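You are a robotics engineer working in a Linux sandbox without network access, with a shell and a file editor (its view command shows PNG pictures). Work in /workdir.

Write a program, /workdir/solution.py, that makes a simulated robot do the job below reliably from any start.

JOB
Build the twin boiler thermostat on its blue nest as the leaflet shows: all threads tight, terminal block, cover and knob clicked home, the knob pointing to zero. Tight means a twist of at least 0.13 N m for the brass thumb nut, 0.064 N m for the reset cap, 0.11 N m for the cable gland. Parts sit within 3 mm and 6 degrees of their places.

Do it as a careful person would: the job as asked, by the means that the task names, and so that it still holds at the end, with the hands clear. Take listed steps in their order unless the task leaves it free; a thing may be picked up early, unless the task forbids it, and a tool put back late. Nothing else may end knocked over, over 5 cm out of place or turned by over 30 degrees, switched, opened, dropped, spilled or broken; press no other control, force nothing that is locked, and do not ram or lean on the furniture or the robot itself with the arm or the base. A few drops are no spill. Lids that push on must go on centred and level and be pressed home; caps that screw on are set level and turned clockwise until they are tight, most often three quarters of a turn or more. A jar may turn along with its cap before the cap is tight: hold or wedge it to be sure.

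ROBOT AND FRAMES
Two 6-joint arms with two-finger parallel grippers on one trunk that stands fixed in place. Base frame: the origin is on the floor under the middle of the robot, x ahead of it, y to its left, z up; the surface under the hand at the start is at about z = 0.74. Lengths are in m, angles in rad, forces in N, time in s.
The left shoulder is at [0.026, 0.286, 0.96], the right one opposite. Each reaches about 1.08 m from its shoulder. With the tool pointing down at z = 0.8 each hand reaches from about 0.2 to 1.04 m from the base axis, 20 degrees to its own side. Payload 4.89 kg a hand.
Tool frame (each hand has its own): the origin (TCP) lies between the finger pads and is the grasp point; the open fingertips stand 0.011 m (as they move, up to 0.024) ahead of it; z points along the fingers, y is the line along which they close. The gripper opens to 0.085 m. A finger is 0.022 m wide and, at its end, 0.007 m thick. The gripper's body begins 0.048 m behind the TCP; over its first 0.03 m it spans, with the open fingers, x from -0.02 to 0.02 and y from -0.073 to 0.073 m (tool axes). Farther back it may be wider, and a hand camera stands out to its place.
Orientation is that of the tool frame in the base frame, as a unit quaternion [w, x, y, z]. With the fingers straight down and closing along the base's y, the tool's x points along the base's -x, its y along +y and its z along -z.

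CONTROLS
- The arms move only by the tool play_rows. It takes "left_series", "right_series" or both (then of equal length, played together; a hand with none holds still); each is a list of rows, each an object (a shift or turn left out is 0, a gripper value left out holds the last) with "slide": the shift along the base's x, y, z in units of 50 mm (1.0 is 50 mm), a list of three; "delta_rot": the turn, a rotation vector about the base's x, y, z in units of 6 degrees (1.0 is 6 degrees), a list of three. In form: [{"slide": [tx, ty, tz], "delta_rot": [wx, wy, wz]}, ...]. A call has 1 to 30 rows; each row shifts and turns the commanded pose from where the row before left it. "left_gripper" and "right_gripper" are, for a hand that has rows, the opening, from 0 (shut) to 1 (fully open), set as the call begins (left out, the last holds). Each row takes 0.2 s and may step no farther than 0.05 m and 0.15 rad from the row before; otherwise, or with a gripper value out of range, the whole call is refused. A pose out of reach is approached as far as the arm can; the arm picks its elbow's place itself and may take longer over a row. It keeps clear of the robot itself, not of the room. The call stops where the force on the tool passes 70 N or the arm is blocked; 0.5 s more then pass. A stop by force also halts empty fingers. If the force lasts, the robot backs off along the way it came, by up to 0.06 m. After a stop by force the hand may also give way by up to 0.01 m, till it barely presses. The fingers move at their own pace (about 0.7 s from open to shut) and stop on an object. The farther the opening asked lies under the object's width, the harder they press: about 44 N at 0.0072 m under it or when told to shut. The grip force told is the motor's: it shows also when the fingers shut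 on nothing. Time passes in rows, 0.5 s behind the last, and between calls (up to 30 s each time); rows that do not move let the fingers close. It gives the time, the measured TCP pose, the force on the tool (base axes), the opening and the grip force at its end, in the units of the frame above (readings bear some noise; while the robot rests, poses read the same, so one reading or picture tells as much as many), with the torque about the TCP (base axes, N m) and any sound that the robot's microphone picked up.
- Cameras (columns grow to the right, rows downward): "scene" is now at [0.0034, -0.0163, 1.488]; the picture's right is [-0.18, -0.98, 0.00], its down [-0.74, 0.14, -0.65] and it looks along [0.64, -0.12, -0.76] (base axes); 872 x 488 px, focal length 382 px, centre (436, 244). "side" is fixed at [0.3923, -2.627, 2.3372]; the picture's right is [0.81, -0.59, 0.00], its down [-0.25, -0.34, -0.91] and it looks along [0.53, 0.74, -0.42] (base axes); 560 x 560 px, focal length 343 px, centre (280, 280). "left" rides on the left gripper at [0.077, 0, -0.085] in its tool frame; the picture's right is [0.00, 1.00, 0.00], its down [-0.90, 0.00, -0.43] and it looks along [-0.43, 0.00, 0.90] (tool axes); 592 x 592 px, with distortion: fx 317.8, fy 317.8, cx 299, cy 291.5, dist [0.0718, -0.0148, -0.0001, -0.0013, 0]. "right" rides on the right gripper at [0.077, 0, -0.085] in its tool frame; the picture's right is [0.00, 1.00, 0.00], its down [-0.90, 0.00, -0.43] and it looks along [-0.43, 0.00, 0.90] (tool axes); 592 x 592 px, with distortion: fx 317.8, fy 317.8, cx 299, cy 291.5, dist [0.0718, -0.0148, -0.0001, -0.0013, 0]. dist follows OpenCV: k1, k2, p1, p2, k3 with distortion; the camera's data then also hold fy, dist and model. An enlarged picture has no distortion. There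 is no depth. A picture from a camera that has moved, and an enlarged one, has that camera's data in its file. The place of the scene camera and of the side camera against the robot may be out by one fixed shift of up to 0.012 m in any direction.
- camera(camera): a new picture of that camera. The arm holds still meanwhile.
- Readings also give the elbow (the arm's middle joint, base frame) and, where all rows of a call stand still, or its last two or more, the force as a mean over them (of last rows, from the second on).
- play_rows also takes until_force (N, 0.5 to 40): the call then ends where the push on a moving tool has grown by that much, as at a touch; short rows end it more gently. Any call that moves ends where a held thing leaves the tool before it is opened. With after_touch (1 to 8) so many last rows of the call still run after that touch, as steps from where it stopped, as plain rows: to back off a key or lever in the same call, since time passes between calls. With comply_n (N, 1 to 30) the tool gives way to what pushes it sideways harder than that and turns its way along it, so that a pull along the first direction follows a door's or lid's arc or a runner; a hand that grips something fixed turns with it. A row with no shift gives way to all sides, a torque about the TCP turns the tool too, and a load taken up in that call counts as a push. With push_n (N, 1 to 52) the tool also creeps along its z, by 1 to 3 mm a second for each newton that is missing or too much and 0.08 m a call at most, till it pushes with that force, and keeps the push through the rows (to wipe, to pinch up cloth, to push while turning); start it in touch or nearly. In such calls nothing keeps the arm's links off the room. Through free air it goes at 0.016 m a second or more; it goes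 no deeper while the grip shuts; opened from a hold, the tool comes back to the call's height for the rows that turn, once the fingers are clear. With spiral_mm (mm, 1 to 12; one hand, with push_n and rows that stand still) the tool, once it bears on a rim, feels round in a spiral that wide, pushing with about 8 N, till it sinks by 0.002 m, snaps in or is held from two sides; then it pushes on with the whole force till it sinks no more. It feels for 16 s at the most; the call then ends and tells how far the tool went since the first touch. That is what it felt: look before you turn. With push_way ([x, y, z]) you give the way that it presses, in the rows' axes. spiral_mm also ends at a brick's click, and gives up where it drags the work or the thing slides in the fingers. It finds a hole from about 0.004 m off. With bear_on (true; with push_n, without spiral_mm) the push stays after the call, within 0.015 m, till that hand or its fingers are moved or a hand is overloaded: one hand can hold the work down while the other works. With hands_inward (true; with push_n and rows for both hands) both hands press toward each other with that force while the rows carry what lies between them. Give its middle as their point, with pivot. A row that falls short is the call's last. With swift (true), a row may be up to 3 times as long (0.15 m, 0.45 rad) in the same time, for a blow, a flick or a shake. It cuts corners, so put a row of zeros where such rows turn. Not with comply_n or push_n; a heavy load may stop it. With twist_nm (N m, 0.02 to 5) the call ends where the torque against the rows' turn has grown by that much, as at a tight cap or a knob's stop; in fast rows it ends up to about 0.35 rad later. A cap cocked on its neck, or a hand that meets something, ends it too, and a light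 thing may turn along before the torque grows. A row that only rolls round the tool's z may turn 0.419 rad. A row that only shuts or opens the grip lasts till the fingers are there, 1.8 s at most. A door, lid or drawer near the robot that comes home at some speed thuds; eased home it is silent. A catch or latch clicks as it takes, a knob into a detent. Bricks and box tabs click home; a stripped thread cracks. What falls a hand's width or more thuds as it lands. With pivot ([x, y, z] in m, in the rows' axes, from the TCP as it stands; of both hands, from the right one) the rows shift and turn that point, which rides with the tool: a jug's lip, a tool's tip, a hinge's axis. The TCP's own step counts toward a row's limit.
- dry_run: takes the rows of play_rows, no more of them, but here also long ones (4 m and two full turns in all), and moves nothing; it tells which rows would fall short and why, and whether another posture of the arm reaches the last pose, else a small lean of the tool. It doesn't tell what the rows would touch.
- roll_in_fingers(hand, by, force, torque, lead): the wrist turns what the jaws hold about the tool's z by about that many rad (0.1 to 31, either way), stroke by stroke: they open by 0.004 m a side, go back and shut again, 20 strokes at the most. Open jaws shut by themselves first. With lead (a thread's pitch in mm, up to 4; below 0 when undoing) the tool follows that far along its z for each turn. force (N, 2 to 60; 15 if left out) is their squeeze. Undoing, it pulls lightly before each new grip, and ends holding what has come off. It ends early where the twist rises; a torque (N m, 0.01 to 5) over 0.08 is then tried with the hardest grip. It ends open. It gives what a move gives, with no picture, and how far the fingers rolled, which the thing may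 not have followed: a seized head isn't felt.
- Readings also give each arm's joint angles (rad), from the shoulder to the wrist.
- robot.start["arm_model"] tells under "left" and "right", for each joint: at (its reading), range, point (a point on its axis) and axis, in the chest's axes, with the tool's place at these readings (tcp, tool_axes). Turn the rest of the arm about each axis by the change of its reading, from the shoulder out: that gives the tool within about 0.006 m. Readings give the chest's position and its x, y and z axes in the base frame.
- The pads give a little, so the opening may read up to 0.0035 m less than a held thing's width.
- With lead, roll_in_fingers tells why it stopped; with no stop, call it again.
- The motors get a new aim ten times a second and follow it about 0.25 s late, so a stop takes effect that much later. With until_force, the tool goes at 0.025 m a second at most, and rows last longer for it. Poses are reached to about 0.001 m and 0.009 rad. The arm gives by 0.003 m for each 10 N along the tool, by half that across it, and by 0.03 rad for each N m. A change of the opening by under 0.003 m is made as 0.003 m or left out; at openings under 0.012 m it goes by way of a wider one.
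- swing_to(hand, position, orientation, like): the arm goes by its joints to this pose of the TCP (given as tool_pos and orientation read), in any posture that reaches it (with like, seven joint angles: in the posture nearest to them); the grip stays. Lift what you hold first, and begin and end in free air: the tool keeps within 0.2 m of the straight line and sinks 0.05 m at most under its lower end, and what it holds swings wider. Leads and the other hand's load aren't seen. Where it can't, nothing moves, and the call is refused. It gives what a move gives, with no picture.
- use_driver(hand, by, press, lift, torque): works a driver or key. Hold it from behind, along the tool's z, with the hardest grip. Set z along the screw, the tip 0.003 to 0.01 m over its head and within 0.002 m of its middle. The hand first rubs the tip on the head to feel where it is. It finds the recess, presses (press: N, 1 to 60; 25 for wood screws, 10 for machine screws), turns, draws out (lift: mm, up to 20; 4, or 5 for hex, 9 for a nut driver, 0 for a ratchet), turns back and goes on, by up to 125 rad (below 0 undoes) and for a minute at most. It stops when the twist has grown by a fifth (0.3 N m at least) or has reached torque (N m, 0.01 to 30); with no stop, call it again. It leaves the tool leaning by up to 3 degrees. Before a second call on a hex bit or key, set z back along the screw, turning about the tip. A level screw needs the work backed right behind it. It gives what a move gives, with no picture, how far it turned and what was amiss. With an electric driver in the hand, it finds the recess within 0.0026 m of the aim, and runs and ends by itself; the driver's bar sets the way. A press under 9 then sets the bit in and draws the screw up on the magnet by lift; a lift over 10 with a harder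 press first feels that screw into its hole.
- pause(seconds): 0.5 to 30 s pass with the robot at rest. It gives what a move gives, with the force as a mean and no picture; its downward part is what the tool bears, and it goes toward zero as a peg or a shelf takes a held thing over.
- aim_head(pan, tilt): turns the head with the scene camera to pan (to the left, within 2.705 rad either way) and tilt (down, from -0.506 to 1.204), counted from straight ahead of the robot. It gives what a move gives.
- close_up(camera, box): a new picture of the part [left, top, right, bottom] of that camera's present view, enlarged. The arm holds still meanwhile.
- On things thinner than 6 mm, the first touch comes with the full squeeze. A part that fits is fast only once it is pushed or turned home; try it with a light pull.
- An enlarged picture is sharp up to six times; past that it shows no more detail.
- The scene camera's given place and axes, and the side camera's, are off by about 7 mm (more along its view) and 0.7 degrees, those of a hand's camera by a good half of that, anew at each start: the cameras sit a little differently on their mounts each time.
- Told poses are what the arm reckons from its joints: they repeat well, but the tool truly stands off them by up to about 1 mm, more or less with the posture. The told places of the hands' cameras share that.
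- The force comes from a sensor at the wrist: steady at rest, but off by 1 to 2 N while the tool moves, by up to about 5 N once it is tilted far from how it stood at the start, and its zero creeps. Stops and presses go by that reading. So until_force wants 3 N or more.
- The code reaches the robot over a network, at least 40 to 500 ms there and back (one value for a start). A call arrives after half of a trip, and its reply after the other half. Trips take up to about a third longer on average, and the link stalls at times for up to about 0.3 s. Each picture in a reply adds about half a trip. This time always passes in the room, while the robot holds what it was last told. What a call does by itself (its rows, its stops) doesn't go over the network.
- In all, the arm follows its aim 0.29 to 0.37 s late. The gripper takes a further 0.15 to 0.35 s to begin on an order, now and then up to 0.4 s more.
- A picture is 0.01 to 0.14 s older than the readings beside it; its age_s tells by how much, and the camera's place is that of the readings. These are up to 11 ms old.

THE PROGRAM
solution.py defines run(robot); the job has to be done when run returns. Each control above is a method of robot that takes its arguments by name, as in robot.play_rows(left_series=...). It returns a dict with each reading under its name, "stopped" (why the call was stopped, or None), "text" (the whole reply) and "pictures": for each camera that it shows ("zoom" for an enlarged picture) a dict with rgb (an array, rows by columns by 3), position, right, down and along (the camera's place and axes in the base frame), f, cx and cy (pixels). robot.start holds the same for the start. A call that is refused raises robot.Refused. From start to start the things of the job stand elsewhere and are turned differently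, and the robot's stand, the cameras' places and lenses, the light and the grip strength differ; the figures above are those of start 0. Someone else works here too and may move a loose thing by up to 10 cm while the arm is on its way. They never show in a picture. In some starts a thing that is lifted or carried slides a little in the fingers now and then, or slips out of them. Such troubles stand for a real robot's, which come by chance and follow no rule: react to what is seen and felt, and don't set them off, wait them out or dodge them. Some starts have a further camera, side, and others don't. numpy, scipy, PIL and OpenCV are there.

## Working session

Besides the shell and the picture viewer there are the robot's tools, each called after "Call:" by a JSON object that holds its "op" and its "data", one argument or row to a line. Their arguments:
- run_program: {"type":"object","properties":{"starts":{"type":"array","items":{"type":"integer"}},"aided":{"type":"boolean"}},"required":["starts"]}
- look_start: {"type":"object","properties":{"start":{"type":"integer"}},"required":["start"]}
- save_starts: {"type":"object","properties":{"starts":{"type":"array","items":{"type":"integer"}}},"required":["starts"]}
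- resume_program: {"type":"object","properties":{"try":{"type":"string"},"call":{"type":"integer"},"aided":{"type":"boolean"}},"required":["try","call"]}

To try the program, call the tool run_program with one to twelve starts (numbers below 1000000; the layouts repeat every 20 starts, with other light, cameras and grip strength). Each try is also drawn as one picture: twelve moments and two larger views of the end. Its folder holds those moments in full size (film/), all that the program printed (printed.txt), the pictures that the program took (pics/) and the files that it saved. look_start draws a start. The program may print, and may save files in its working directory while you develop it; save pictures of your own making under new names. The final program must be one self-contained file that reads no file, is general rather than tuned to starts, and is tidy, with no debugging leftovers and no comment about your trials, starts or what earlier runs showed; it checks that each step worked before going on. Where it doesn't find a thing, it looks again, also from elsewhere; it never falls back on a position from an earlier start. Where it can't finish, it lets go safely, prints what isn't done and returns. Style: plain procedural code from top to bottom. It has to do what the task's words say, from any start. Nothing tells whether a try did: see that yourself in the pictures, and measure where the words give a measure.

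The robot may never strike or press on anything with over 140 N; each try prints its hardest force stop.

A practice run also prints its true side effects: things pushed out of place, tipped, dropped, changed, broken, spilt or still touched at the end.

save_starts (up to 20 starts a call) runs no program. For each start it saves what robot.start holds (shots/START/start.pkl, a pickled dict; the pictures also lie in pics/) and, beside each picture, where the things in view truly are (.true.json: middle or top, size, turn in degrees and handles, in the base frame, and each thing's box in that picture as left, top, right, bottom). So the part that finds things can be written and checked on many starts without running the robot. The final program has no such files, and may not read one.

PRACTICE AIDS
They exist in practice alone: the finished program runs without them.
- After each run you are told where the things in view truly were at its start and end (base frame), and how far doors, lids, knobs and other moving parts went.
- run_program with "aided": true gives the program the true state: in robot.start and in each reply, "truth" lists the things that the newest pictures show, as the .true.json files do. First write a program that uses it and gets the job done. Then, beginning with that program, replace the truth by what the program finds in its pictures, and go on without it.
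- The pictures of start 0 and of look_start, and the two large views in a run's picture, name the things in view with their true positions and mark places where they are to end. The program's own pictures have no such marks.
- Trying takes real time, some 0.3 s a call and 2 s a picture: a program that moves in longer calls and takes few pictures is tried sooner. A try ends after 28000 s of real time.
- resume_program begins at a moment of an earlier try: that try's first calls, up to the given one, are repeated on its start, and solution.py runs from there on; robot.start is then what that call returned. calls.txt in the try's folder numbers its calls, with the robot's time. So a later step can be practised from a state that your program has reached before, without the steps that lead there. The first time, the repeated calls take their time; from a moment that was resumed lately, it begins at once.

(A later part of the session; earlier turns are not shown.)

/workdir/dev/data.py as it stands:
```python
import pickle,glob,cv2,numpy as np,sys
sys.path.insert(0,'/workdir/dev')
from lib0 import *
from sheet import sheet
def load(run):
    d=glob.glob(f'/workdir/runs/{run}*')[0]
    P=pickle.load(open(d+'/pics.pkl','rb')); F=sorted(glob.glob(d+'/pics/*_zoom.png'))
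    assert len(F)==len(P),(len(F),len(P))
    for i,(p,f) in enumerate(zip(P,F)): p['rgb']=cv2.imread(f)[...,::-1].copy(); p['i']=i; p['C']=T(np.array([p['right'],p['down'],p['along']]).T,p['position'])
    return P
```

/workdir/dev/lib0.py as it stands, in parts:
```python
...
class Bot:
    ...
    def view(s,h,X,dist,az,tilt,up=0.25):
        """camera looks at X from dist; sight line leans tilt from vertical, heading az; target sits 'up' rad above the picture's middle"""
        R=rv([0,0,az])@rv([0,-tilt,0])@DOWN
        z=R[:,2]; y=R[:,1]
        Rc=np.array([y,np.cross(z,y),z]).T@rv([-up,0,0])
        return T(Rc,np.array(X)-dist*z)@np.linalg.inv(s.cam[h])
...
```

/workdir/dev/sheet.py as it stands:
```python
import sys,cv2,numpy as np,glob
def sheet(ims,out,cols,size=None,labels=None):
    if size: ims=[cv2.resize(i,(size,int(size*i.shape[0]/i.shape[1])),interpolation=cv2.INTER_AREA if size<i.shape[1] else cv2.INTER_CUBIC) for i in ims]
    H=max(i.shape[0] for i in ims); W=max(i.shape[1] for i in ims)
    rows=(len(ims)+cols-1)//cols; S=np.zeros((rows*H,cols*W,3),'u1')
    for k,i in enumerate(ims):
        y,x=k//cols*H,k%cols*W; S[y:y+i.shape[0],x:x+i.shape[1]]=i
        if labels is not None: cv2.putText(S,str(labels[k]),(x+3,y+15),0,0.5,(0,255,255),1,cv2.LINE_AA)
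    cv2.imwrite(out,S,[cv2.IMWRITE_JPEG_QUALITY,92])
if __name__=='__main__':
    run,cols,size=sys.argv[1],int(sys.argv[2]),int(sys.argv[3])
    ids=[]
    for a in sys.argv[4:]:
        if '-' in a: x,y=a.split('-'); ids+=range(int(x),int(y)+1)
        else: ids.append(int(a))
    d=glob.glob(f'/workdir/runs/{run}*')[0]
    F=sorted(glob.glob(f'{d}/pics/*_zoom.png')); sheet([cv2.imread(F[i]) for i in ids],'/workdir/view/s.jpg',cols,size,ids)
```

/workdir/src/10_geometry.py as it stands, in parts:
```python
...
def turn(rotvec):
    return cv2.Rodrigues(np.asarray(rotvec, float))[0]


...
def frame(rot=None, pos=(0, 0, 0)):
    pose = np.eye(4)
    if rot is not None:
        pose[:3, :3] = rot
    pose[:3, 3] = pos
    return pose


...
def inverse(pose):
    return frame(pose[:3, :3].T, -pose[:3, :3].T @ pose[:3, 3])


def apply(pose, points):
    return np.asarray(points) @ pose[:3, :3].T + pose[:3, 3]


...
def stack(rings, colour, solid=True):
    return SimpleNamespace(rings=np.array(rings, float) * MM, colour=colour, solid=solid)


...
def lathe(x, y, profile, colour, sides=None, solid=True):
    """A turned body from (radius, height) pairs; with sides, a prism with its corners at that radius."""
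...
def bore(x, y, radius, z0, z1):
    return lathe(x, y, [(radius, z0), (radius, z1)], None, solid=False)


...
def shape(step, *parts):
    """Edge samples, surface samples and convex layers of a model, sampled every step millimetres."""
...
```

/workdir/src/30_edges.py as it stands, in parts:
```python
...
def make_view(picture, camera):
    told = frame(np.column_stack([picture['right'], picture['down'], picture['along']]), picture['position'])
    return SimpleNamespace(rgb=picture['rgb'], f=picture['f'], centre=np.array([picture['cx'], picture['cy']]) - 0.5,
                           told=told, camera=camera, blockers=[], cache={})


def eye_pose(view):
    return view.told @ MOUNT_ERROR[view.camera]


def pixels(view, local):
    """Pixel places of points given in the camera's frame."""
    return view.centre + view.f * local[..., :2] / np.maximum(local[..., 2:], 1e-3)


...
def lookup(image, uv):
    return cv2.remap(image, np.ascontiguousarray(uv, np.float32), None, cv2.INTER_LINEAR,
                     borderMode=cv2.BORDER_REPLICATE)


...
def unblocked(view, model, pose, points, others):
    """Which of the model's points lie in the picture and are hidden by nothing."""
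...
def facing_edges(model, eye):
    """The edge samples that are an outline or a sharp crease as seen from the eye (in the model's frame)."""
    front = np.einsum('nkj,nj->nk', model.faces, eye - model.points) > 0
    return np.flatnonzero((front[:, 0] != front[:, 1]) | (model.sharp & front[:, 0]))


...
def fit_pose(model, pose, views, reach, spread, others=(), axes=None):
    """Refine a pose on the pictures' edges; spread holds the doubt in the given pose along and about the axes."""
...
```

```bash
cd /workdir; cat dev/m1.py dev/ortho.py; python3 - <<'E'
import pickle,glob,json,numpy as np,collections
P=pickle.load(open('keep/004_start0/pics.pkl','rb'))
t=collections.OrderedDict()
for i,p in enumerate(P): t.setdefault(p['hand'][0]+p['tag'],[]).append(i)
print(dict(t))
names=collections.Counter(); feet=[]
for s in range(20):
    for f in glob.glob(f'shots/{s}/pics/*.true.json'):
        for th in json.load(open(f))['things']:
            names[th['name']]+=1
            if th.get('tilt',0)==0: feet.append((s,th['foot_top_z'][0]))
print(names); print(collections.Counter(f for s,f in feet))
E
```

```text
from pfit import *
P=load('004')
def nest(p):
    bx,by,bz,ty,tz=p('bx',108),p('by',38),p('bz',6),p('ty',26),p('tz',70)
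    pin=lambda x,y:lathe(x,y,[(p('pr',2.3),tz),(p('pr',2.3),p('pz',76)),(1,p('pt',79))],'steel')
    return [box(-bx,bx,-by,by,0,bz,'blue',0.8),box(p('a',-87),p('b',-63),-ty,ty,bz-1,tz,'blue',0.8),box(p('c',38),p('d',82),-ty,ty,bz-1,tz,'blue',0.8),
      pin(p('x1',-78),p('y1',17.5)),pin(p('x2',49),p('y2',-17.5))]+[rod(sx*p('sx',100),sy*p('sy',29),p('sr',4.5),bz,bz+.8,'steel') for sx in(-1,1) for sy in (-1,1)]
def rack(p):
    a,b,t,u=p('a',68),p('b',19.5),p('t',72),p('u',62)
    return [box(-a,a,-b,b,u,t,'cream'),box(-a,-p('c',60),-b,b,0,u,'cream'),box(p('c',60),a,-b,b,0,u,'cream')]+[bore(s*p('hx',34),0,p('hr',4.8),u,t) for s in(-1,1)]
N=O.yawT(0.6715,-0.1005,0.74,-90)
if __name__=='__main__':
    it=dict(name='nest',fn=nest,step=2,pose=N,spread=[.01,.01,.003,.003,.003,.03])
    views=[V(P[i]) for i in (0,33,35,68,70,1,34,36,69,71,99,117,119,100,118,120)]
    pfit([it],views,(6,4,2,1,.6,.6),cal=('left','right'))
    for v in views: print(v.p['i'],v.dx*1000)
    savecal(); pickle.dump(it['pose'],open('/workdir/keep/nest.pkl','wb'))
    show([it],[views[i] for i in (0,1,2,3,4,10,11,12)])
from data import *
CAL={'right':np.array([3.96,1.54,0.33,8.61,-6.99,0.64])/1000,'left':np.array([-0.57,2.58,8.46,0.78,0.77,1.49])/1000}
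try: CAL.update(pickle.load(open('/workdir/keep/cal_model.pkl','rb')))
except Exception: pass
def cam(p):
    if 'Ct' in p: return p['Ct']
    x=CAL[p['hand']]; return p['C']@T(rv(x[3:6]),x[:3])
def yawT(x,y,z,deg): return T(rv([0,0,np.radians(deg)]),[x,y,z])
def ortho(p,pose,plane,level,ur,vr,k,grid=10):
    """plane 'z': u=x,v=y ; 'y': u=x,v=z ; 'x': u=y,v=z ; mm; k px per mm"""
    us=np.arange(ur[0],ur[1],1/k)+.5/k; vs=np.arange(vr[1],vr[0],-1/k)-.5/k; U,V=np.meshgrid(us,vs); L=np.full_like(U,level)
    X=np.stack({'z':[U,V,L],'y':[U,L,V],'x':[L,U,V]}[plane],-1)/1000
    M=np.linalg.inv(cam(p))@pose; q=X@M[:3,:3].T+M[:3,3]
    im=cv2.remap(p['rgb'],(p['cx']-.5+p['f']*q[...,0]/q[...,2]).astype('f4'),(p['cy']-.5+p['f']*q[...,1]/q[...,2]).astype('f4'),cv2.INTER_CUBIC)[...,::-1].copy()
    ov=im.copy()
    for u in range(int(np.ceil(ur[0]/grid))*grid,int(ur[1])+1,grid):
        x=int(round((u-ur[0])*k)); cv2.line(ov,(x,0),(x,im.shape[0]),(255,255,0),1); cv2.putText(im,str(u),(x+2,im.shape[0]-4),0,0.36,(0,255,255),1,cv2.LINE_AA)
    for v in range(int(np.ceil(vr[0]/grid))*grid,int(vr[1])+1,grid):
        y=int(round((vr[1]-v)*k)); cv2.line(ov,(0,y),(im.shape[1],y),(255,255,0),1); cv2.putText(im,str(v),(2,y-2),0,0.36,(0,255,255),1,cv2.LINE_AA)
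    return cv2.addWeighted(im,.72,ov,.28,0)
def stack(rows,out='/workdir/view/s.jpg'):
    R=[]
    for r in rows:
        H=max(i.shape[0] for i in r); R.append(np.hstack([np.pad(i,((0,H-i.shape[0]),(0,4),(0,0))) for i in r]))
    W=max(r.shape[1] for r in R); cv2.imwrite(out,np.vstack([np.pad(r,((0,4),(0,W-r.shape[1]),(0,0))) for r in R]),[cv2.IMWRITE_JPEG_QUALITY,92])
{'rnest': [0, 33, 35, 68, 70], 'rwide': [1, 7, 14, 20, 27, 34, 36, 43, 50, 56, 63, 69, 71, 74, 80], 'rsensor': [2, 31, 38, 67], 'rcover': [3, 30, 39, 66], 'rterminal': [4, 29, 40, 65], 'rbezel': [5, 28, 41, 64, 72], 'rgland': [6, 26, 42, 62, 73], 'rsholder': [8, 25, 44, 61, 75], 'rspring': [9, 24, 45, 60, 76], 'rknob': [10, 23, 46, 59], 'rgholder': [11, 22, 47, 58, 77], 'rcap': [12, 21, 48, 57, 78], 'rbrest': [13, 19, 49, 55, 79], 'rnut': [15, 18, 51, 54, 81], 'rbridge': [16, 17, 52, 53, 82], 'rdeck': [32, 37], 'lrack': [83, 97, 101, 115], 'lwide': [84, 90, 92, 98, 100, 102, 108, 110, 116, 118, 120, 125], 'lblade': [85, 96, 103, 114], 'lpin': [86, 95, 104, 113, 121], 'lpholder': [87, 94, 105, 112, 122], 'ldeck': [88, 93, 106, 111, 123], 'lchassis': [89, 91, 107, 109, 124], 'lnest': [99, 117, 119]}
Counter({'bulb sensor': 152, 'ceramic switch deck': 152, 'brass thumb nut': 152, 'copper contact blade': 144, 'push pin': 142, 'return spring': 140, 'thermostat chassis': 76, 'spindle bridge': 76, 'dial bezel': 76, 'terminal block': 76, 'thermostat cover': 19, 'pointer knob': 7, 'reset cap': 4})
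Counter({0.74: 923, 0.75: 30, 0.748: 4})
```

```bash
cd /workdir; export OMP_NUM_THREADS=1 OPENBLAS_NUM_THREADS=1; python3 - <<'E'
import sys; sys.path.insert(0,'dev')
from sheet import sheet
import cv2
sheet([cv2.imread(f'shots/{s}/pics/000_scene.png') for s in range(20)],'view/s.jpg',4,480,list(range(20)))
E
```

```text
(no output)
```

View /workdir/view/s.jpg

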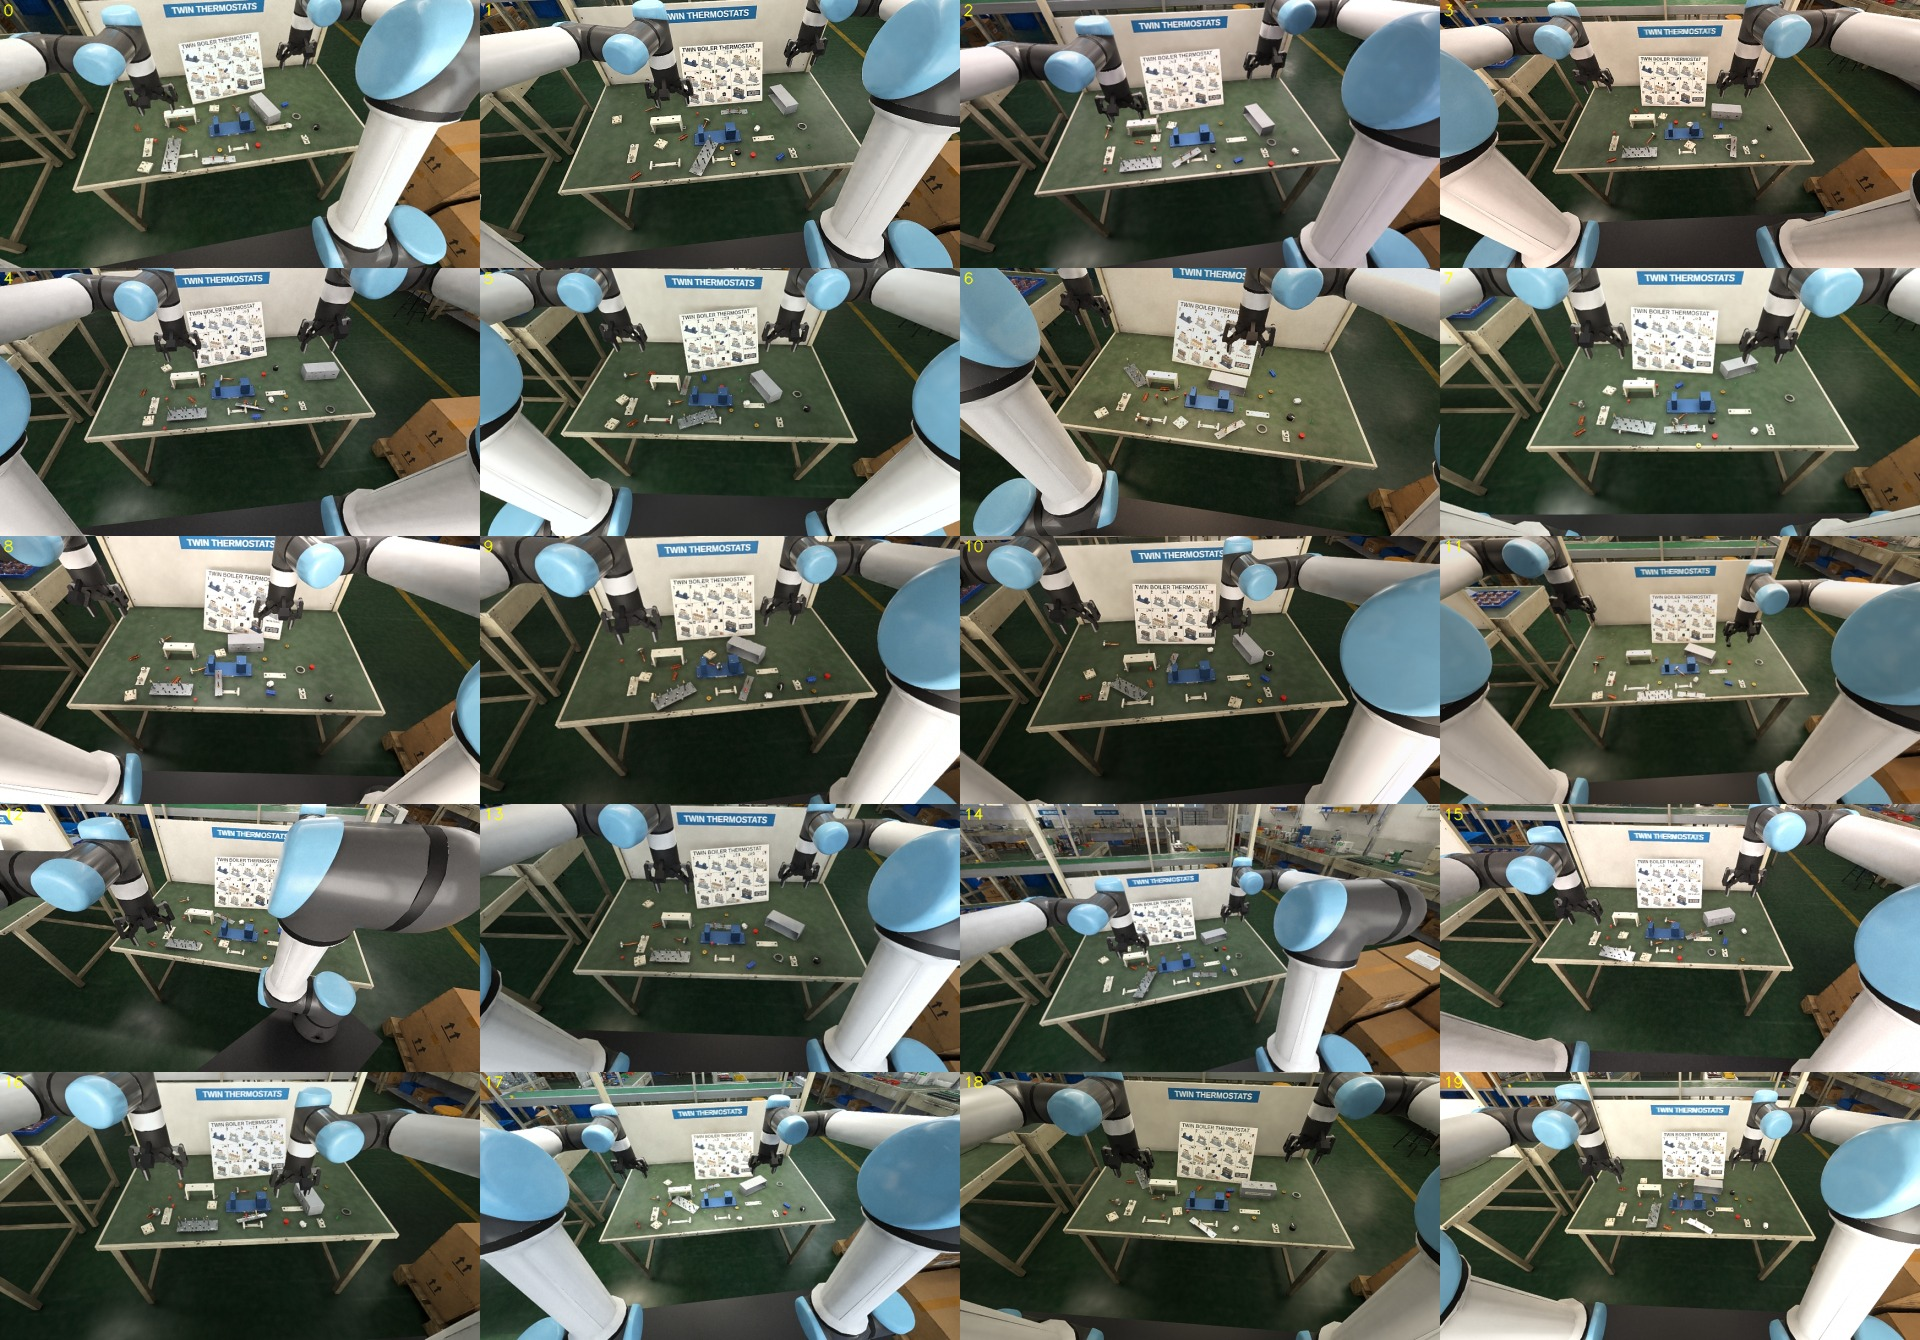

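```bash
cd /workdir; cat > src/20_models.py <<'E'


# ---------------------------------------------------------------- fixtures and parts, in millimetres


def peg(x, y, radius, z0, z1, colour):
    return lathe(x, y, [(radius, z0), (radius, z1 - radius), (radius / 2, z1)], colour)


def rest_block(inner, outer):
    return shape(2, box(-inner, inner, -7, 7, 0, 2, 'cream'),
                 *[box(a, b, -18, 18, 0, 10, 'cream', 0.8) for a, b in ((-outer, -inner), (inner, outer))])


NEST = shape(2.5, box(-109, 109, -39.6, 39.6, 0, 7, 'blue', 0.8), box(-86, -62.3, -26, 26, 6, 71, 'blue', 0.8),
             box(38, 82, -26, 26, 6, 71, 'blue', 0.8), peg(-76, 17, 2.45, 71, 80, 'steel'), peg(50, -18, 2.45, 71, 80, 'steel'),
             *[rod(x, y, 5.4, 7, 7.8, 'steel') for x in (-100, 100) for y in (-28, 28)])
RACK = shape(2.5, box(-70, 70, -20, 20, 60, 71.7, 'cream'), box(-70, -62, -20, 20, 0, 60, 'cream'),
             box(62, 70, -20, 20, 0, 60, 'cream'), bore(-35, 0, 4.85, 60, 71.7), bore(35, 0, 4.85, 60, 71.7))
PIN_CUPS = shape(2, box(-18, 18, -50, 50, 0, 2, 'cream'), *[rod(0, y, 9, 2, 24.7, 'cream') for y in (-25, 25)],
                 *[bore(0, y, 3, 10, 24.7) for y in (-25, 25)])
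GLAND_RING = shape(1.5, box(-13, 13, -26, 26, 0, 1.5, 'cream'), rod(0, 0, 11, 1.5, 10, 'cream'), bore(0, 0, 6.35, 2, 10))
SPRING_PEGS = shape(2, box(-50, 50, -14, 14, 0, 2, 'cream'), *[peg(x, 0, 2, 2, 8.2, 'steel') for x in (-25, 25)])
FIXTURES = {'nest': (NEST, at()), 'rack': (RACK, at(-236, 78.5)), 'pin cups': (PIN_CUPS, at(-385.5, -51)),
            'gland ring': (GLAND_RING, at(325, -124.5)), 'spring pegs': (SPRING_PEGS, at(215, -29.5)),
            'bridge rest': (rest_block(36, 44), at(9.75, -124.5)), 'chassis rest': (rest_block(55.5, 63.5), at(-240, -125))}

SWITCHES, POSTS = (-36, 12), (-72, 48)
CHASSIS = shape(
    2, box(-88, 88, -29, 29, 0, 4, 'steel'), bore(-76, 17, 2.7, 0, 4), bore(50, -18, 2.7, 0, 4),
    *[part for x in SWITCHES for part in (rod(x, 0, 9.4, 4, 7, 'steel'), bore(x, 0, 6.2, 6.8, 7))],
    *[rod(x + dx, y, 3.1, 4, 19.5, 'steel') for x in SWITCHES for dx in (-16, 16) for y in (-18, 18)],
    *[peg(x + dx, 18, 1.9, 19.5, 33.8, 'steel') for x in SWITCHES for dx in (-16, 16)],
    *[part for x in POSTS for part in (rod(x, 0, 3.85, 4, 54.2, 'steel'), peg(x, 0, 2.5, 54.2, 66, 'brass'))],
    *[box(x - 0.8, x + 0.8, -15, 15, 4, 5, 'steel') for x in (62, 81)])
SENSOR = shape(1.5, lathe(0, 0, [(1.3, 0), (2.6, 4), (2.6, 39.3), (1, 42), (1, 58.7)], 'copper'),
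               lathe(0, 0, [(2.45, 58.7), (3.8, 60.8), (3.8, 66.5)], 'brass'),
               rod(0, 0, 18, 66.5, 73.7, 'steel'), rod(0, 0, 3.7, 73.7, 76, 'steel'))
DECK = shape(1.5, box(-22, 22, -24, 24, 0, 10, 'cream'), bore(0, 0, 2.9, 0, 10),
             *[part for s in (-1, 1) for part in (bore(16 * s, 18, 2.3, 0, 10), rod(16 * s, 0, 3.5, 10, 18.2, 'cream'),
                                                  box(11 * s - 3, 11 * s + 3, -22, -11, 10, 10.8, 'brass'),
                                                  rod(11 * s, -16.5, 2.5, 10.8, 11.4, 'dark'))],
             peg(-16, 0, 1.93, 18.2, 26, 'steel'), peg(16, 0, 1.93, 18.2, 31, 'green'))
PIN = shape(0.8, lathe(0, 0, [(1.2, 0), (2.45, 1.9), (2.45, 13.1)], 'red'), rod(0, 0, 5.8, 13.1, 20.8, 'red'))
BLADE = shape(1, box(-22, 22, -8.5, 8.5, 0, 1.3, 'copper'), box(-22, 22, -8.5, -7.1, 1.3, 8.2, 'copper'),
              box(-22, 22, 7.1, 8.5, 1.3, 8.2, 'copper'), rod(0, 0, 2.7, 1.3, 2.6, 'steel'),
              bore(-16, 0, 2.8, 0, 1.3), bore(16, 0, 2.8, 0, 1.3))
SPRING = shape(0.8, rod(0, 0, 4.8, 0, 13.3, 'green'), bore(0, 0, 3.65, 0, 13.3))
TERMINAL = shape(1.2, box(-8, 8, -20, 20, 0, 15.6, 'blue', 1), *[rod(0, y, 3.3, 15.6, 16.2, 'dark') for y in (-15, -5, 5, 15)])
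BRIDGE = shape(1.5, box(-70, 70, -15.6, 15.6, 0, 2.2, 'steel'), bore(-60, 0, 2.95, 0, 2.2), bore(60, 0, 2.95, 0, 2.2),
               box(-40, 40, -15.6, -13.6, 2.2, 8.3, 'steel'), box(-40, 40, 13.6, 15.6, 2.2, 8.3, 'steel'),
               rod(-24, 0, 5.85, 2.2, 7.8, 'brass', 6), peg(-24, 0, 2.9, 7.8, 37, 'brass'),
               rod(24, 0, 5.85, 2.2, 7.8, 'steel', 6), peg(24, 0, 2.85, 7.8, 30, 'red'))
NUT = shape(1, lathe(0, 0, [(8.8, 0), (9.85, 1.5), (9.85, 10.2)], 'brass'), bore(0, 0, 2.8, 0, 10.2))
COVER = shape(2.5, box(-88, 88, -29, 29, 69, 71.2, 'grey'), box(-88, 88, -29, -27, 0, 69, 'grey'), box(-88, 88, 27, 29, 0, 69, 'grey'),
              box(-88, -86, -27, 27, 0, 69, 'grey'), box(86, 88, -27, 27, 0, 69, 'grey'),
              rod(-36, 0, 15, 71.2, 73.6, 'grey'), bore(-36, 0, 4.3, 69, 73.6), rod(12, 0, 6.4, 71.2, 77, 'grey'),
              bore(12, 0, 4, 69, 77), bore(65, 0, 5.9, 69, 71.2))
GLAND = shape(1, lathe(0, 0, [(4.4, 0), (5.4, 1.5), (5.4, 6)], 'white'), rod(0, 0, 12.6, 6, 11, 'white', 6),
              rod(0, 0, 8.9, 11, 14, 'white'), lathe(0, 0, [(11.4, 14), (11.4, 24.3), (8.5, 29.1)], 'white'),
              bore(0, 0, 4.4, 24.3, 29.1))
CAP = shape(1, rod(0, 0, 10.4, 0, 15.4, 'red'))
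BEZEL = shape(1.2, rod(0, 0, 22, 0, 7.2, 'steel'), bore(0, 0, 15.5, 0, 7.2))
KNOB = shape(1.2, rod(0, 0, 14.15, 0, 20.9, 'dark'), box(1.9, 15, -1.3, 1.3, 20.7, 21.4, 'white'),
             box(13.5, 15, -1.3, 1.3, 1, 20.7, 'white'))
E
cat > dev/env.py <<'E'
"""dev: exec the source files into one namespace"""
import glob,sys,pickle,time,os,json
sys.path.insert(0,'/workdir/dev')
for _f in sorted(glob.glob('/workdir/src/*.py')): exec(compile(open(_f).read(),_f,'exec'))
np.set_printoptions(precision=3,suppress=True,linewidth=170)
from sheet import sheet
def overlay(view,items,crop=None,size=None,others=(),k=2,col=(255,0,255),rad=12):
    im=cv2.resize(view.rgb[...,::-1],None,fx=k,fy=k,interpolation=cv2.INTER_CUBIC); U=[np.zeros((0,2))]
    for model,pose in items:
        local=inverse(eye_pose(view))@pose
        ch=facing_edges(model,inverse(local)[:3,3]); ch=ch[unblocked(view,model,pose,model.points[ch],[o for o in items if o[1] is not pose]+list(others))]
        U.append((pixels(view,apply(local,model.points[ch]))+.5)*k-.5)
    U=np.concatenate(U)
    lo=np.zeros(2,int); hi=np.array(im.shape[1::-1])
    if crop and len(U):
        c=(U.min(0)+U.max(0))/2; r=min((U.max(0)-U.min(0)).max()/2*float(crop)*1.1+8,hi.min()/2); lo=np.clip(c-r,0,hi-2*r).astype(int); hi=lo+int(2*r)
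    im=im[lo[1]:hi[1],lo[0]:hi[0]]; s=(size or 592)/im.shape[1]; im=cv2.resize(im,None,fx=s,fy=s,interpolation=cv2.INTER_AREA if s<1 else cv2.INTER_CUBIC)
    for u in (U-lo+.5)*s-.5: cv2.circle(im,tuple((u*16).round().astype(int).tolist()),rad,col,-1,cv2.LINE_AA,4)
    return im
def rectify(view,pose,xr,yr,k,z=0):
    X,Y=np.meshgrid(np.arange(xr[0],xr[1],1/k),np.arange(yr[1],yr[0],-1/k)); P=np.stack([X,Y,X*0+z],-1)*MM
    return lookup(view.rgb,pixels(view,apply(inverse(eye_pose(view))@pose,P)))[...,::-1].copy()
E
export OMP_NUM_THREADS=1 OPENBLAS_NUM_THREADS=1; cat > /tmp/a.py <<'E'
exec(open('/workdir/dev/env.py').read())
MOUNT_ERROR={'scene':np.eye(4)}
out={}
for s in range(20):
    st=pickle.load(open(f'shots/{s}/start.pkl','rb')); v=make_view(st['pictures']['scene'],'scene')
    top=rectify(v,frame(None,(0,0,.74)),(250,1100),(-700,700),.5,20).astype(float)
    b,g,r=top[...,0],top[...,1],top[...,2]; m=((b>1.5*r+5)&(b>1.15*g)&(r<70)).astype('f4')
    d=cv2.GaussianBlur(m,(0,0),15); d[:,330:]=0; i,j=np.unravel_index(d.argmax(),d.shape); c=np.array([250+2*j,700-2*i,740])*MM
    yy,xx=np.nonzero(m); k=np.hypot(yy-i,xx-j)<60; w,e=np.linalg.eigh(np.cov(np.array([xx[k],-yy[k]]))); a=e[:,1]*-np.sign(e[1,1]); yaw=np.arctan2(a[1],a[0])
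    best=max((fit_pose(NEST,frame(turn([0,0,yaw+da]),c)@at(dx,dy),[v],12*MM,[.02,.02,.0001,.001,.001,.1]) for dx in(-30,-15,0) for dy in(-20,-5) for da in(-.1,0,.1)),key=lambda r:r[1])
    P=best[0]; out[s]=P; print(s,P[:3,3],np.degrees(np.arctan2(P[1,0],P[0,0])).round(1),round(best[1],2),st['left_tool_pos'],st['right_tool_pos'],[k for k in st if 'head' in k], st['head pan, tilt'] if 'head pan, tilt' in st else '')
    out[s,'im']=rectify(v,P,(-700,700),(-300,560),.45)
    im=out[s,'im']
    for x in range(-600,700,200): cv2.line(im,(int((x+700)*.45),0),(int((x+700)*.45),400),(255,255,0),1)
    for y in range(-200,560,200): cv2.line(im,(0,int((560-y)*.45)),(700,int((560-y)*.45)),(255,255,0),1)
pickle.dump({s:out[s] for s in range(20)},open('keep/nests.pkl','wb'))
sheet([out[s,'im'] for s in range(20)],'view/s.jpg',4,500,list(range(20)))
E
time python3 /tmp/a.py
```

```text
0 [ 0.675 -0.18   0.74 ] 2.7 0.17 [0.537, 0.1609, 1.0249] [0.6833, -0.3508, 1.048] ['head pan, tilt'] [-0.18, 0.859]
1 [ 0.604 -0.076  0.74 ] -96.7 0.22 [0.5518, 0.101, 1.0322] [0.6986, -0.3911, 1.0581] ['head pan, tilt'] [-0.093, 0.869]
2 [ 0.618 -0.096  0.74 ] -30.3 0.15 [0.5339, 0.1708, 1.0332] [0.6612, -0.3244, 1.0738] ['head pan, tilt'] [-0.124, 0.827]
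3 [ 0.594 -0.082  0.74 ] -77.9 0.16 [0.6236, 0.3195, 1.0484] [0.5124, -0.2276, 1.093] ['head pan, tilt'] [-0.047, 0.878]
4 [ 0.674 -0.104  0.74 ] -71.8 0.16 [0.61, 0.1295, 1.0519] [0.5224, -0.3162, 1.1146] ['head pan, tilt'] [-0.103, 0.85]
5 [0.635 0.055 0.74 ] -90.8 0.58 [0.6025, 0.3409, 1.0553] [0.5949, -0.2121, 1.0743] ['head pan, tilt'] [0.012, 0.88]
6 [ 0.604 -0.009  0.74 ] -8.7 0.18 [0.6276, 0.4713, 1.096] [0.5579, -0.0502, 1.085] ['head pan, tilt'] [0.133, 0.862]
7 [ 0.584 -0.077  0.74 ] -75.8 0.15 [0.5167, 0.2173, 1.1071] [0.5067, -0.2386, 1.096] ['head pan, tilt'] [0.0, 0.859]
8 [0.634 0.014 0.74 ] -159.4 0.16 [0.5428, 0.4033, 1.1026] [0.5479, -0.117, 1.0646] ['head pan, tilt'] [0.014, 0.883]
9 [ 0.695 -0.124  0.74 ] -78.9 0.13 [0.5383, 0.1563, 1.0942] [0.6445, -0.2985, 1.0444] ['head pan, tilt'] [-0.12, 0.806]
10 [ 0.678 -0.037  0.74 ] -89.3 0.55 [0.6138, 0.3057, 1.0754] [0.6081, -0.1816, 1.0251] ['head pan, tilt'] [-0.099, 0.813]
11 [ 0.685 -0.137  0.74 ] -37.0 0.19 [0.6489, 0.3439, 1.1182] [0.6142, -0.2952, 1.0187] ['head pan, tilt'] [-0.063, 0.813]
12 [ 0.579 -0.486  0.74 ] -130.4 0.16 [0.469, -0.0702, 1.0929] [0.4334, -0.6328, 1.0629] ['head pan, tilt'] [-0.593, 0.799]
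13 [0.616 0.008 0.74 ] -88.9 0.51 [0.534, 0.1703, 1.096] [0.685, -0.2857, 1.0164] ['head pan, tilt'] [0.031, 0.881]
14 [ 0.747 -0.07   0.74 ] -90.3 0.3 [0.5461, 0.1268, 1.045] [0.6838, -0.3673, 1.0507] ['head pan, tilt'] [-0.23, 0.653]
15 [0.776 0.068 0.74 ] -91.4 0.28 [0.5134, 0.3513, 1.0483] [0.622, -0.211, 1.1134] ['head pan, tilt'] [0.031, 0.794]
16 [ 0.746 -0.101  0.74 ] -78.4 0.27 [0.5318, 0.1753, 1.1116] [0.5217, -0.2058, 1.0382] ['head pan, tilt'] [-0.066, 0.775]
17 [ 0.67  -0.111  0.74 ] -38.4 0.17 [0.6682, 0.3453, 1.0181] [0.6121, -0.2515, 1.0367] ['head pan, tilt'] [-0.103, 0.826]
18 [ 0.707 -0.03   0.74 ] -91.0 0.26 [0.5053, 0.2417, 1.0883] [0.6225, -0.3178, 1.0949] ['head pan, tilt'] [0.066, 0.826]
19 [ 0.712 -0.065  0.74 ] -80.8 0.22 [0.5165, 0.311, 1.0838] [0.6895, -0.2497, 1.0315] ['head pan, tilt'] [0.037, 0.82]
real	0m27.995s
user	0m25.063s
sys	0m2.708s
```

View /workdir/view/s.jpg

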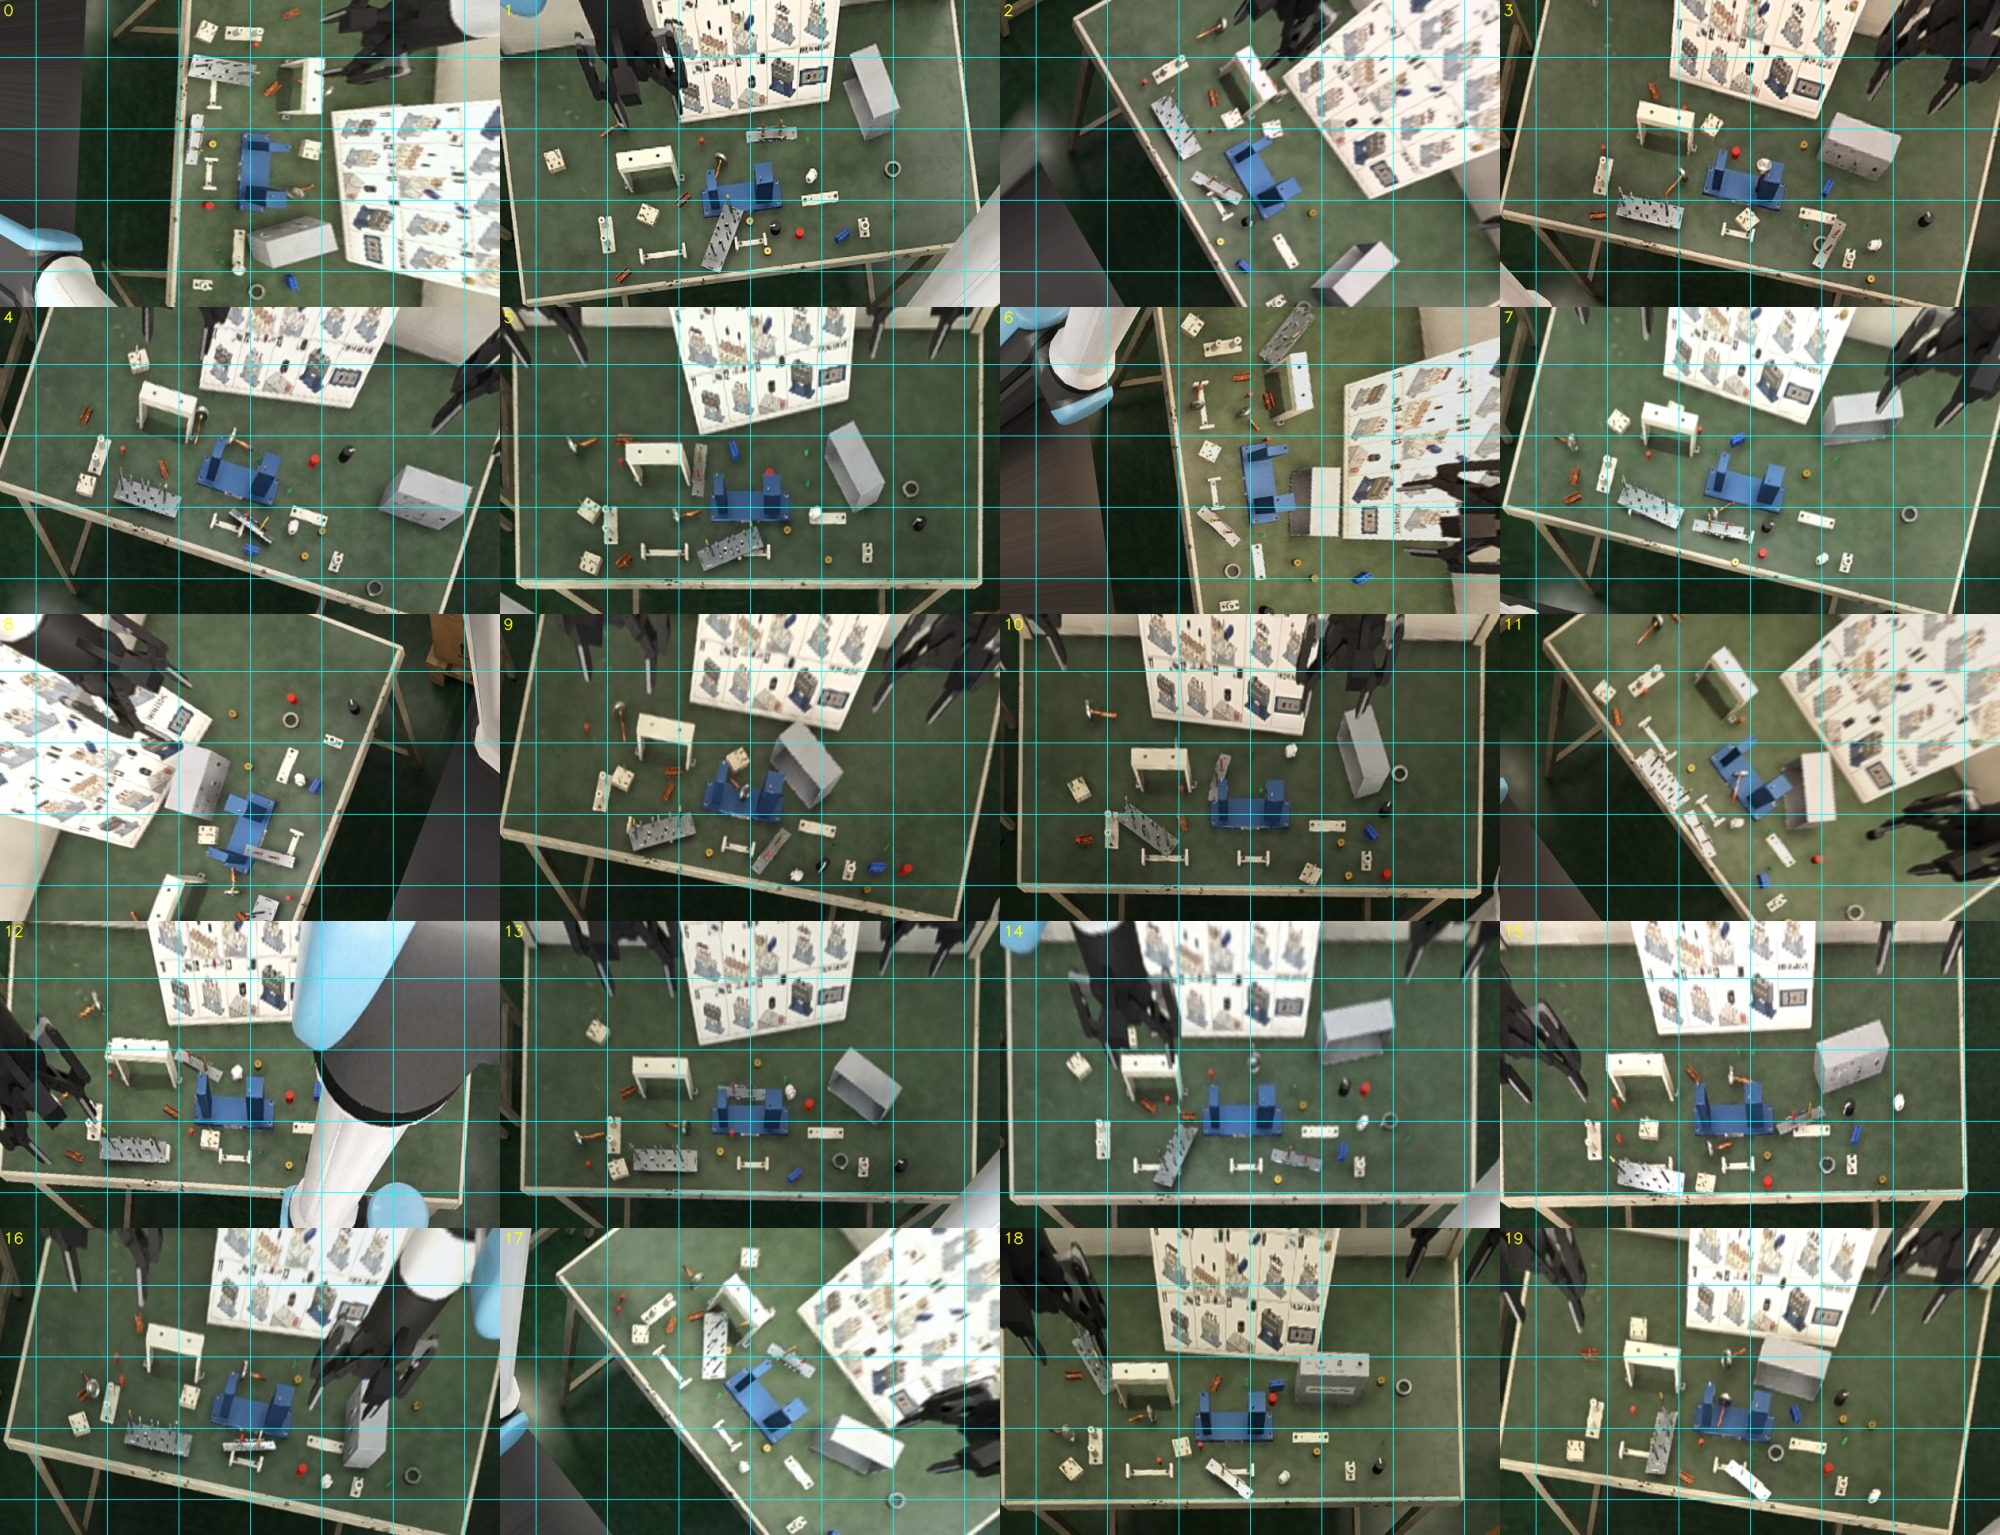

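```bash
cd /workdir; ls runs/004_start0/pics | wc -l; python3 - <<'E'
import pickle,glob,cv2,sys,numpy as np
sys.path.insert(0,'dev')
from sheet import sheet
P=pickle.load(open('keep/004_start0/pics.pkl','rb')); F=sorted(glob.glob('keep/004_start0/pics/*_zoom.png'))
for i in (0,1,34,35,36): print(i,P[i]['f'],P[i]['cx'],P[i]['cy'],P[i]['along'],P[i]['position'])
ids=[1,36,84,100]
sheet([cv2.imread(F[i]) for i in ids]+[cv2.imread('shots/6/pics/000_right.png'),cv2.imread('shots/9/pics/000_left.png')],'view/s.jpg',3,None,ids+['s6','s9'])
E
```

```text
260
0 648.5 294.1 454.5 [ 0.2481 -0.0041 -0.9687] [ 0.6717 -0.0879  1.0698]
1 648.5 294.1 454.5 [ 0.2482 -0.0038 -0.9687] [ 0.6717 -0.0881  1.0699]
34 648.7 294.0 456.5 [ 9.139e-01  1.000e-04 -4.060e-01] [ 0.4016 -0.0887  0.9843]
35 741.0 295.5 481.1 [ 0.2383  0.835  -0.4959] [ 0.605  -0.3272  1.0092]
36 647.1 295.5 456.2 [ 0.2385  0.8348 -0.4962] [ 0.6049 -0.3271  1.0094]
```

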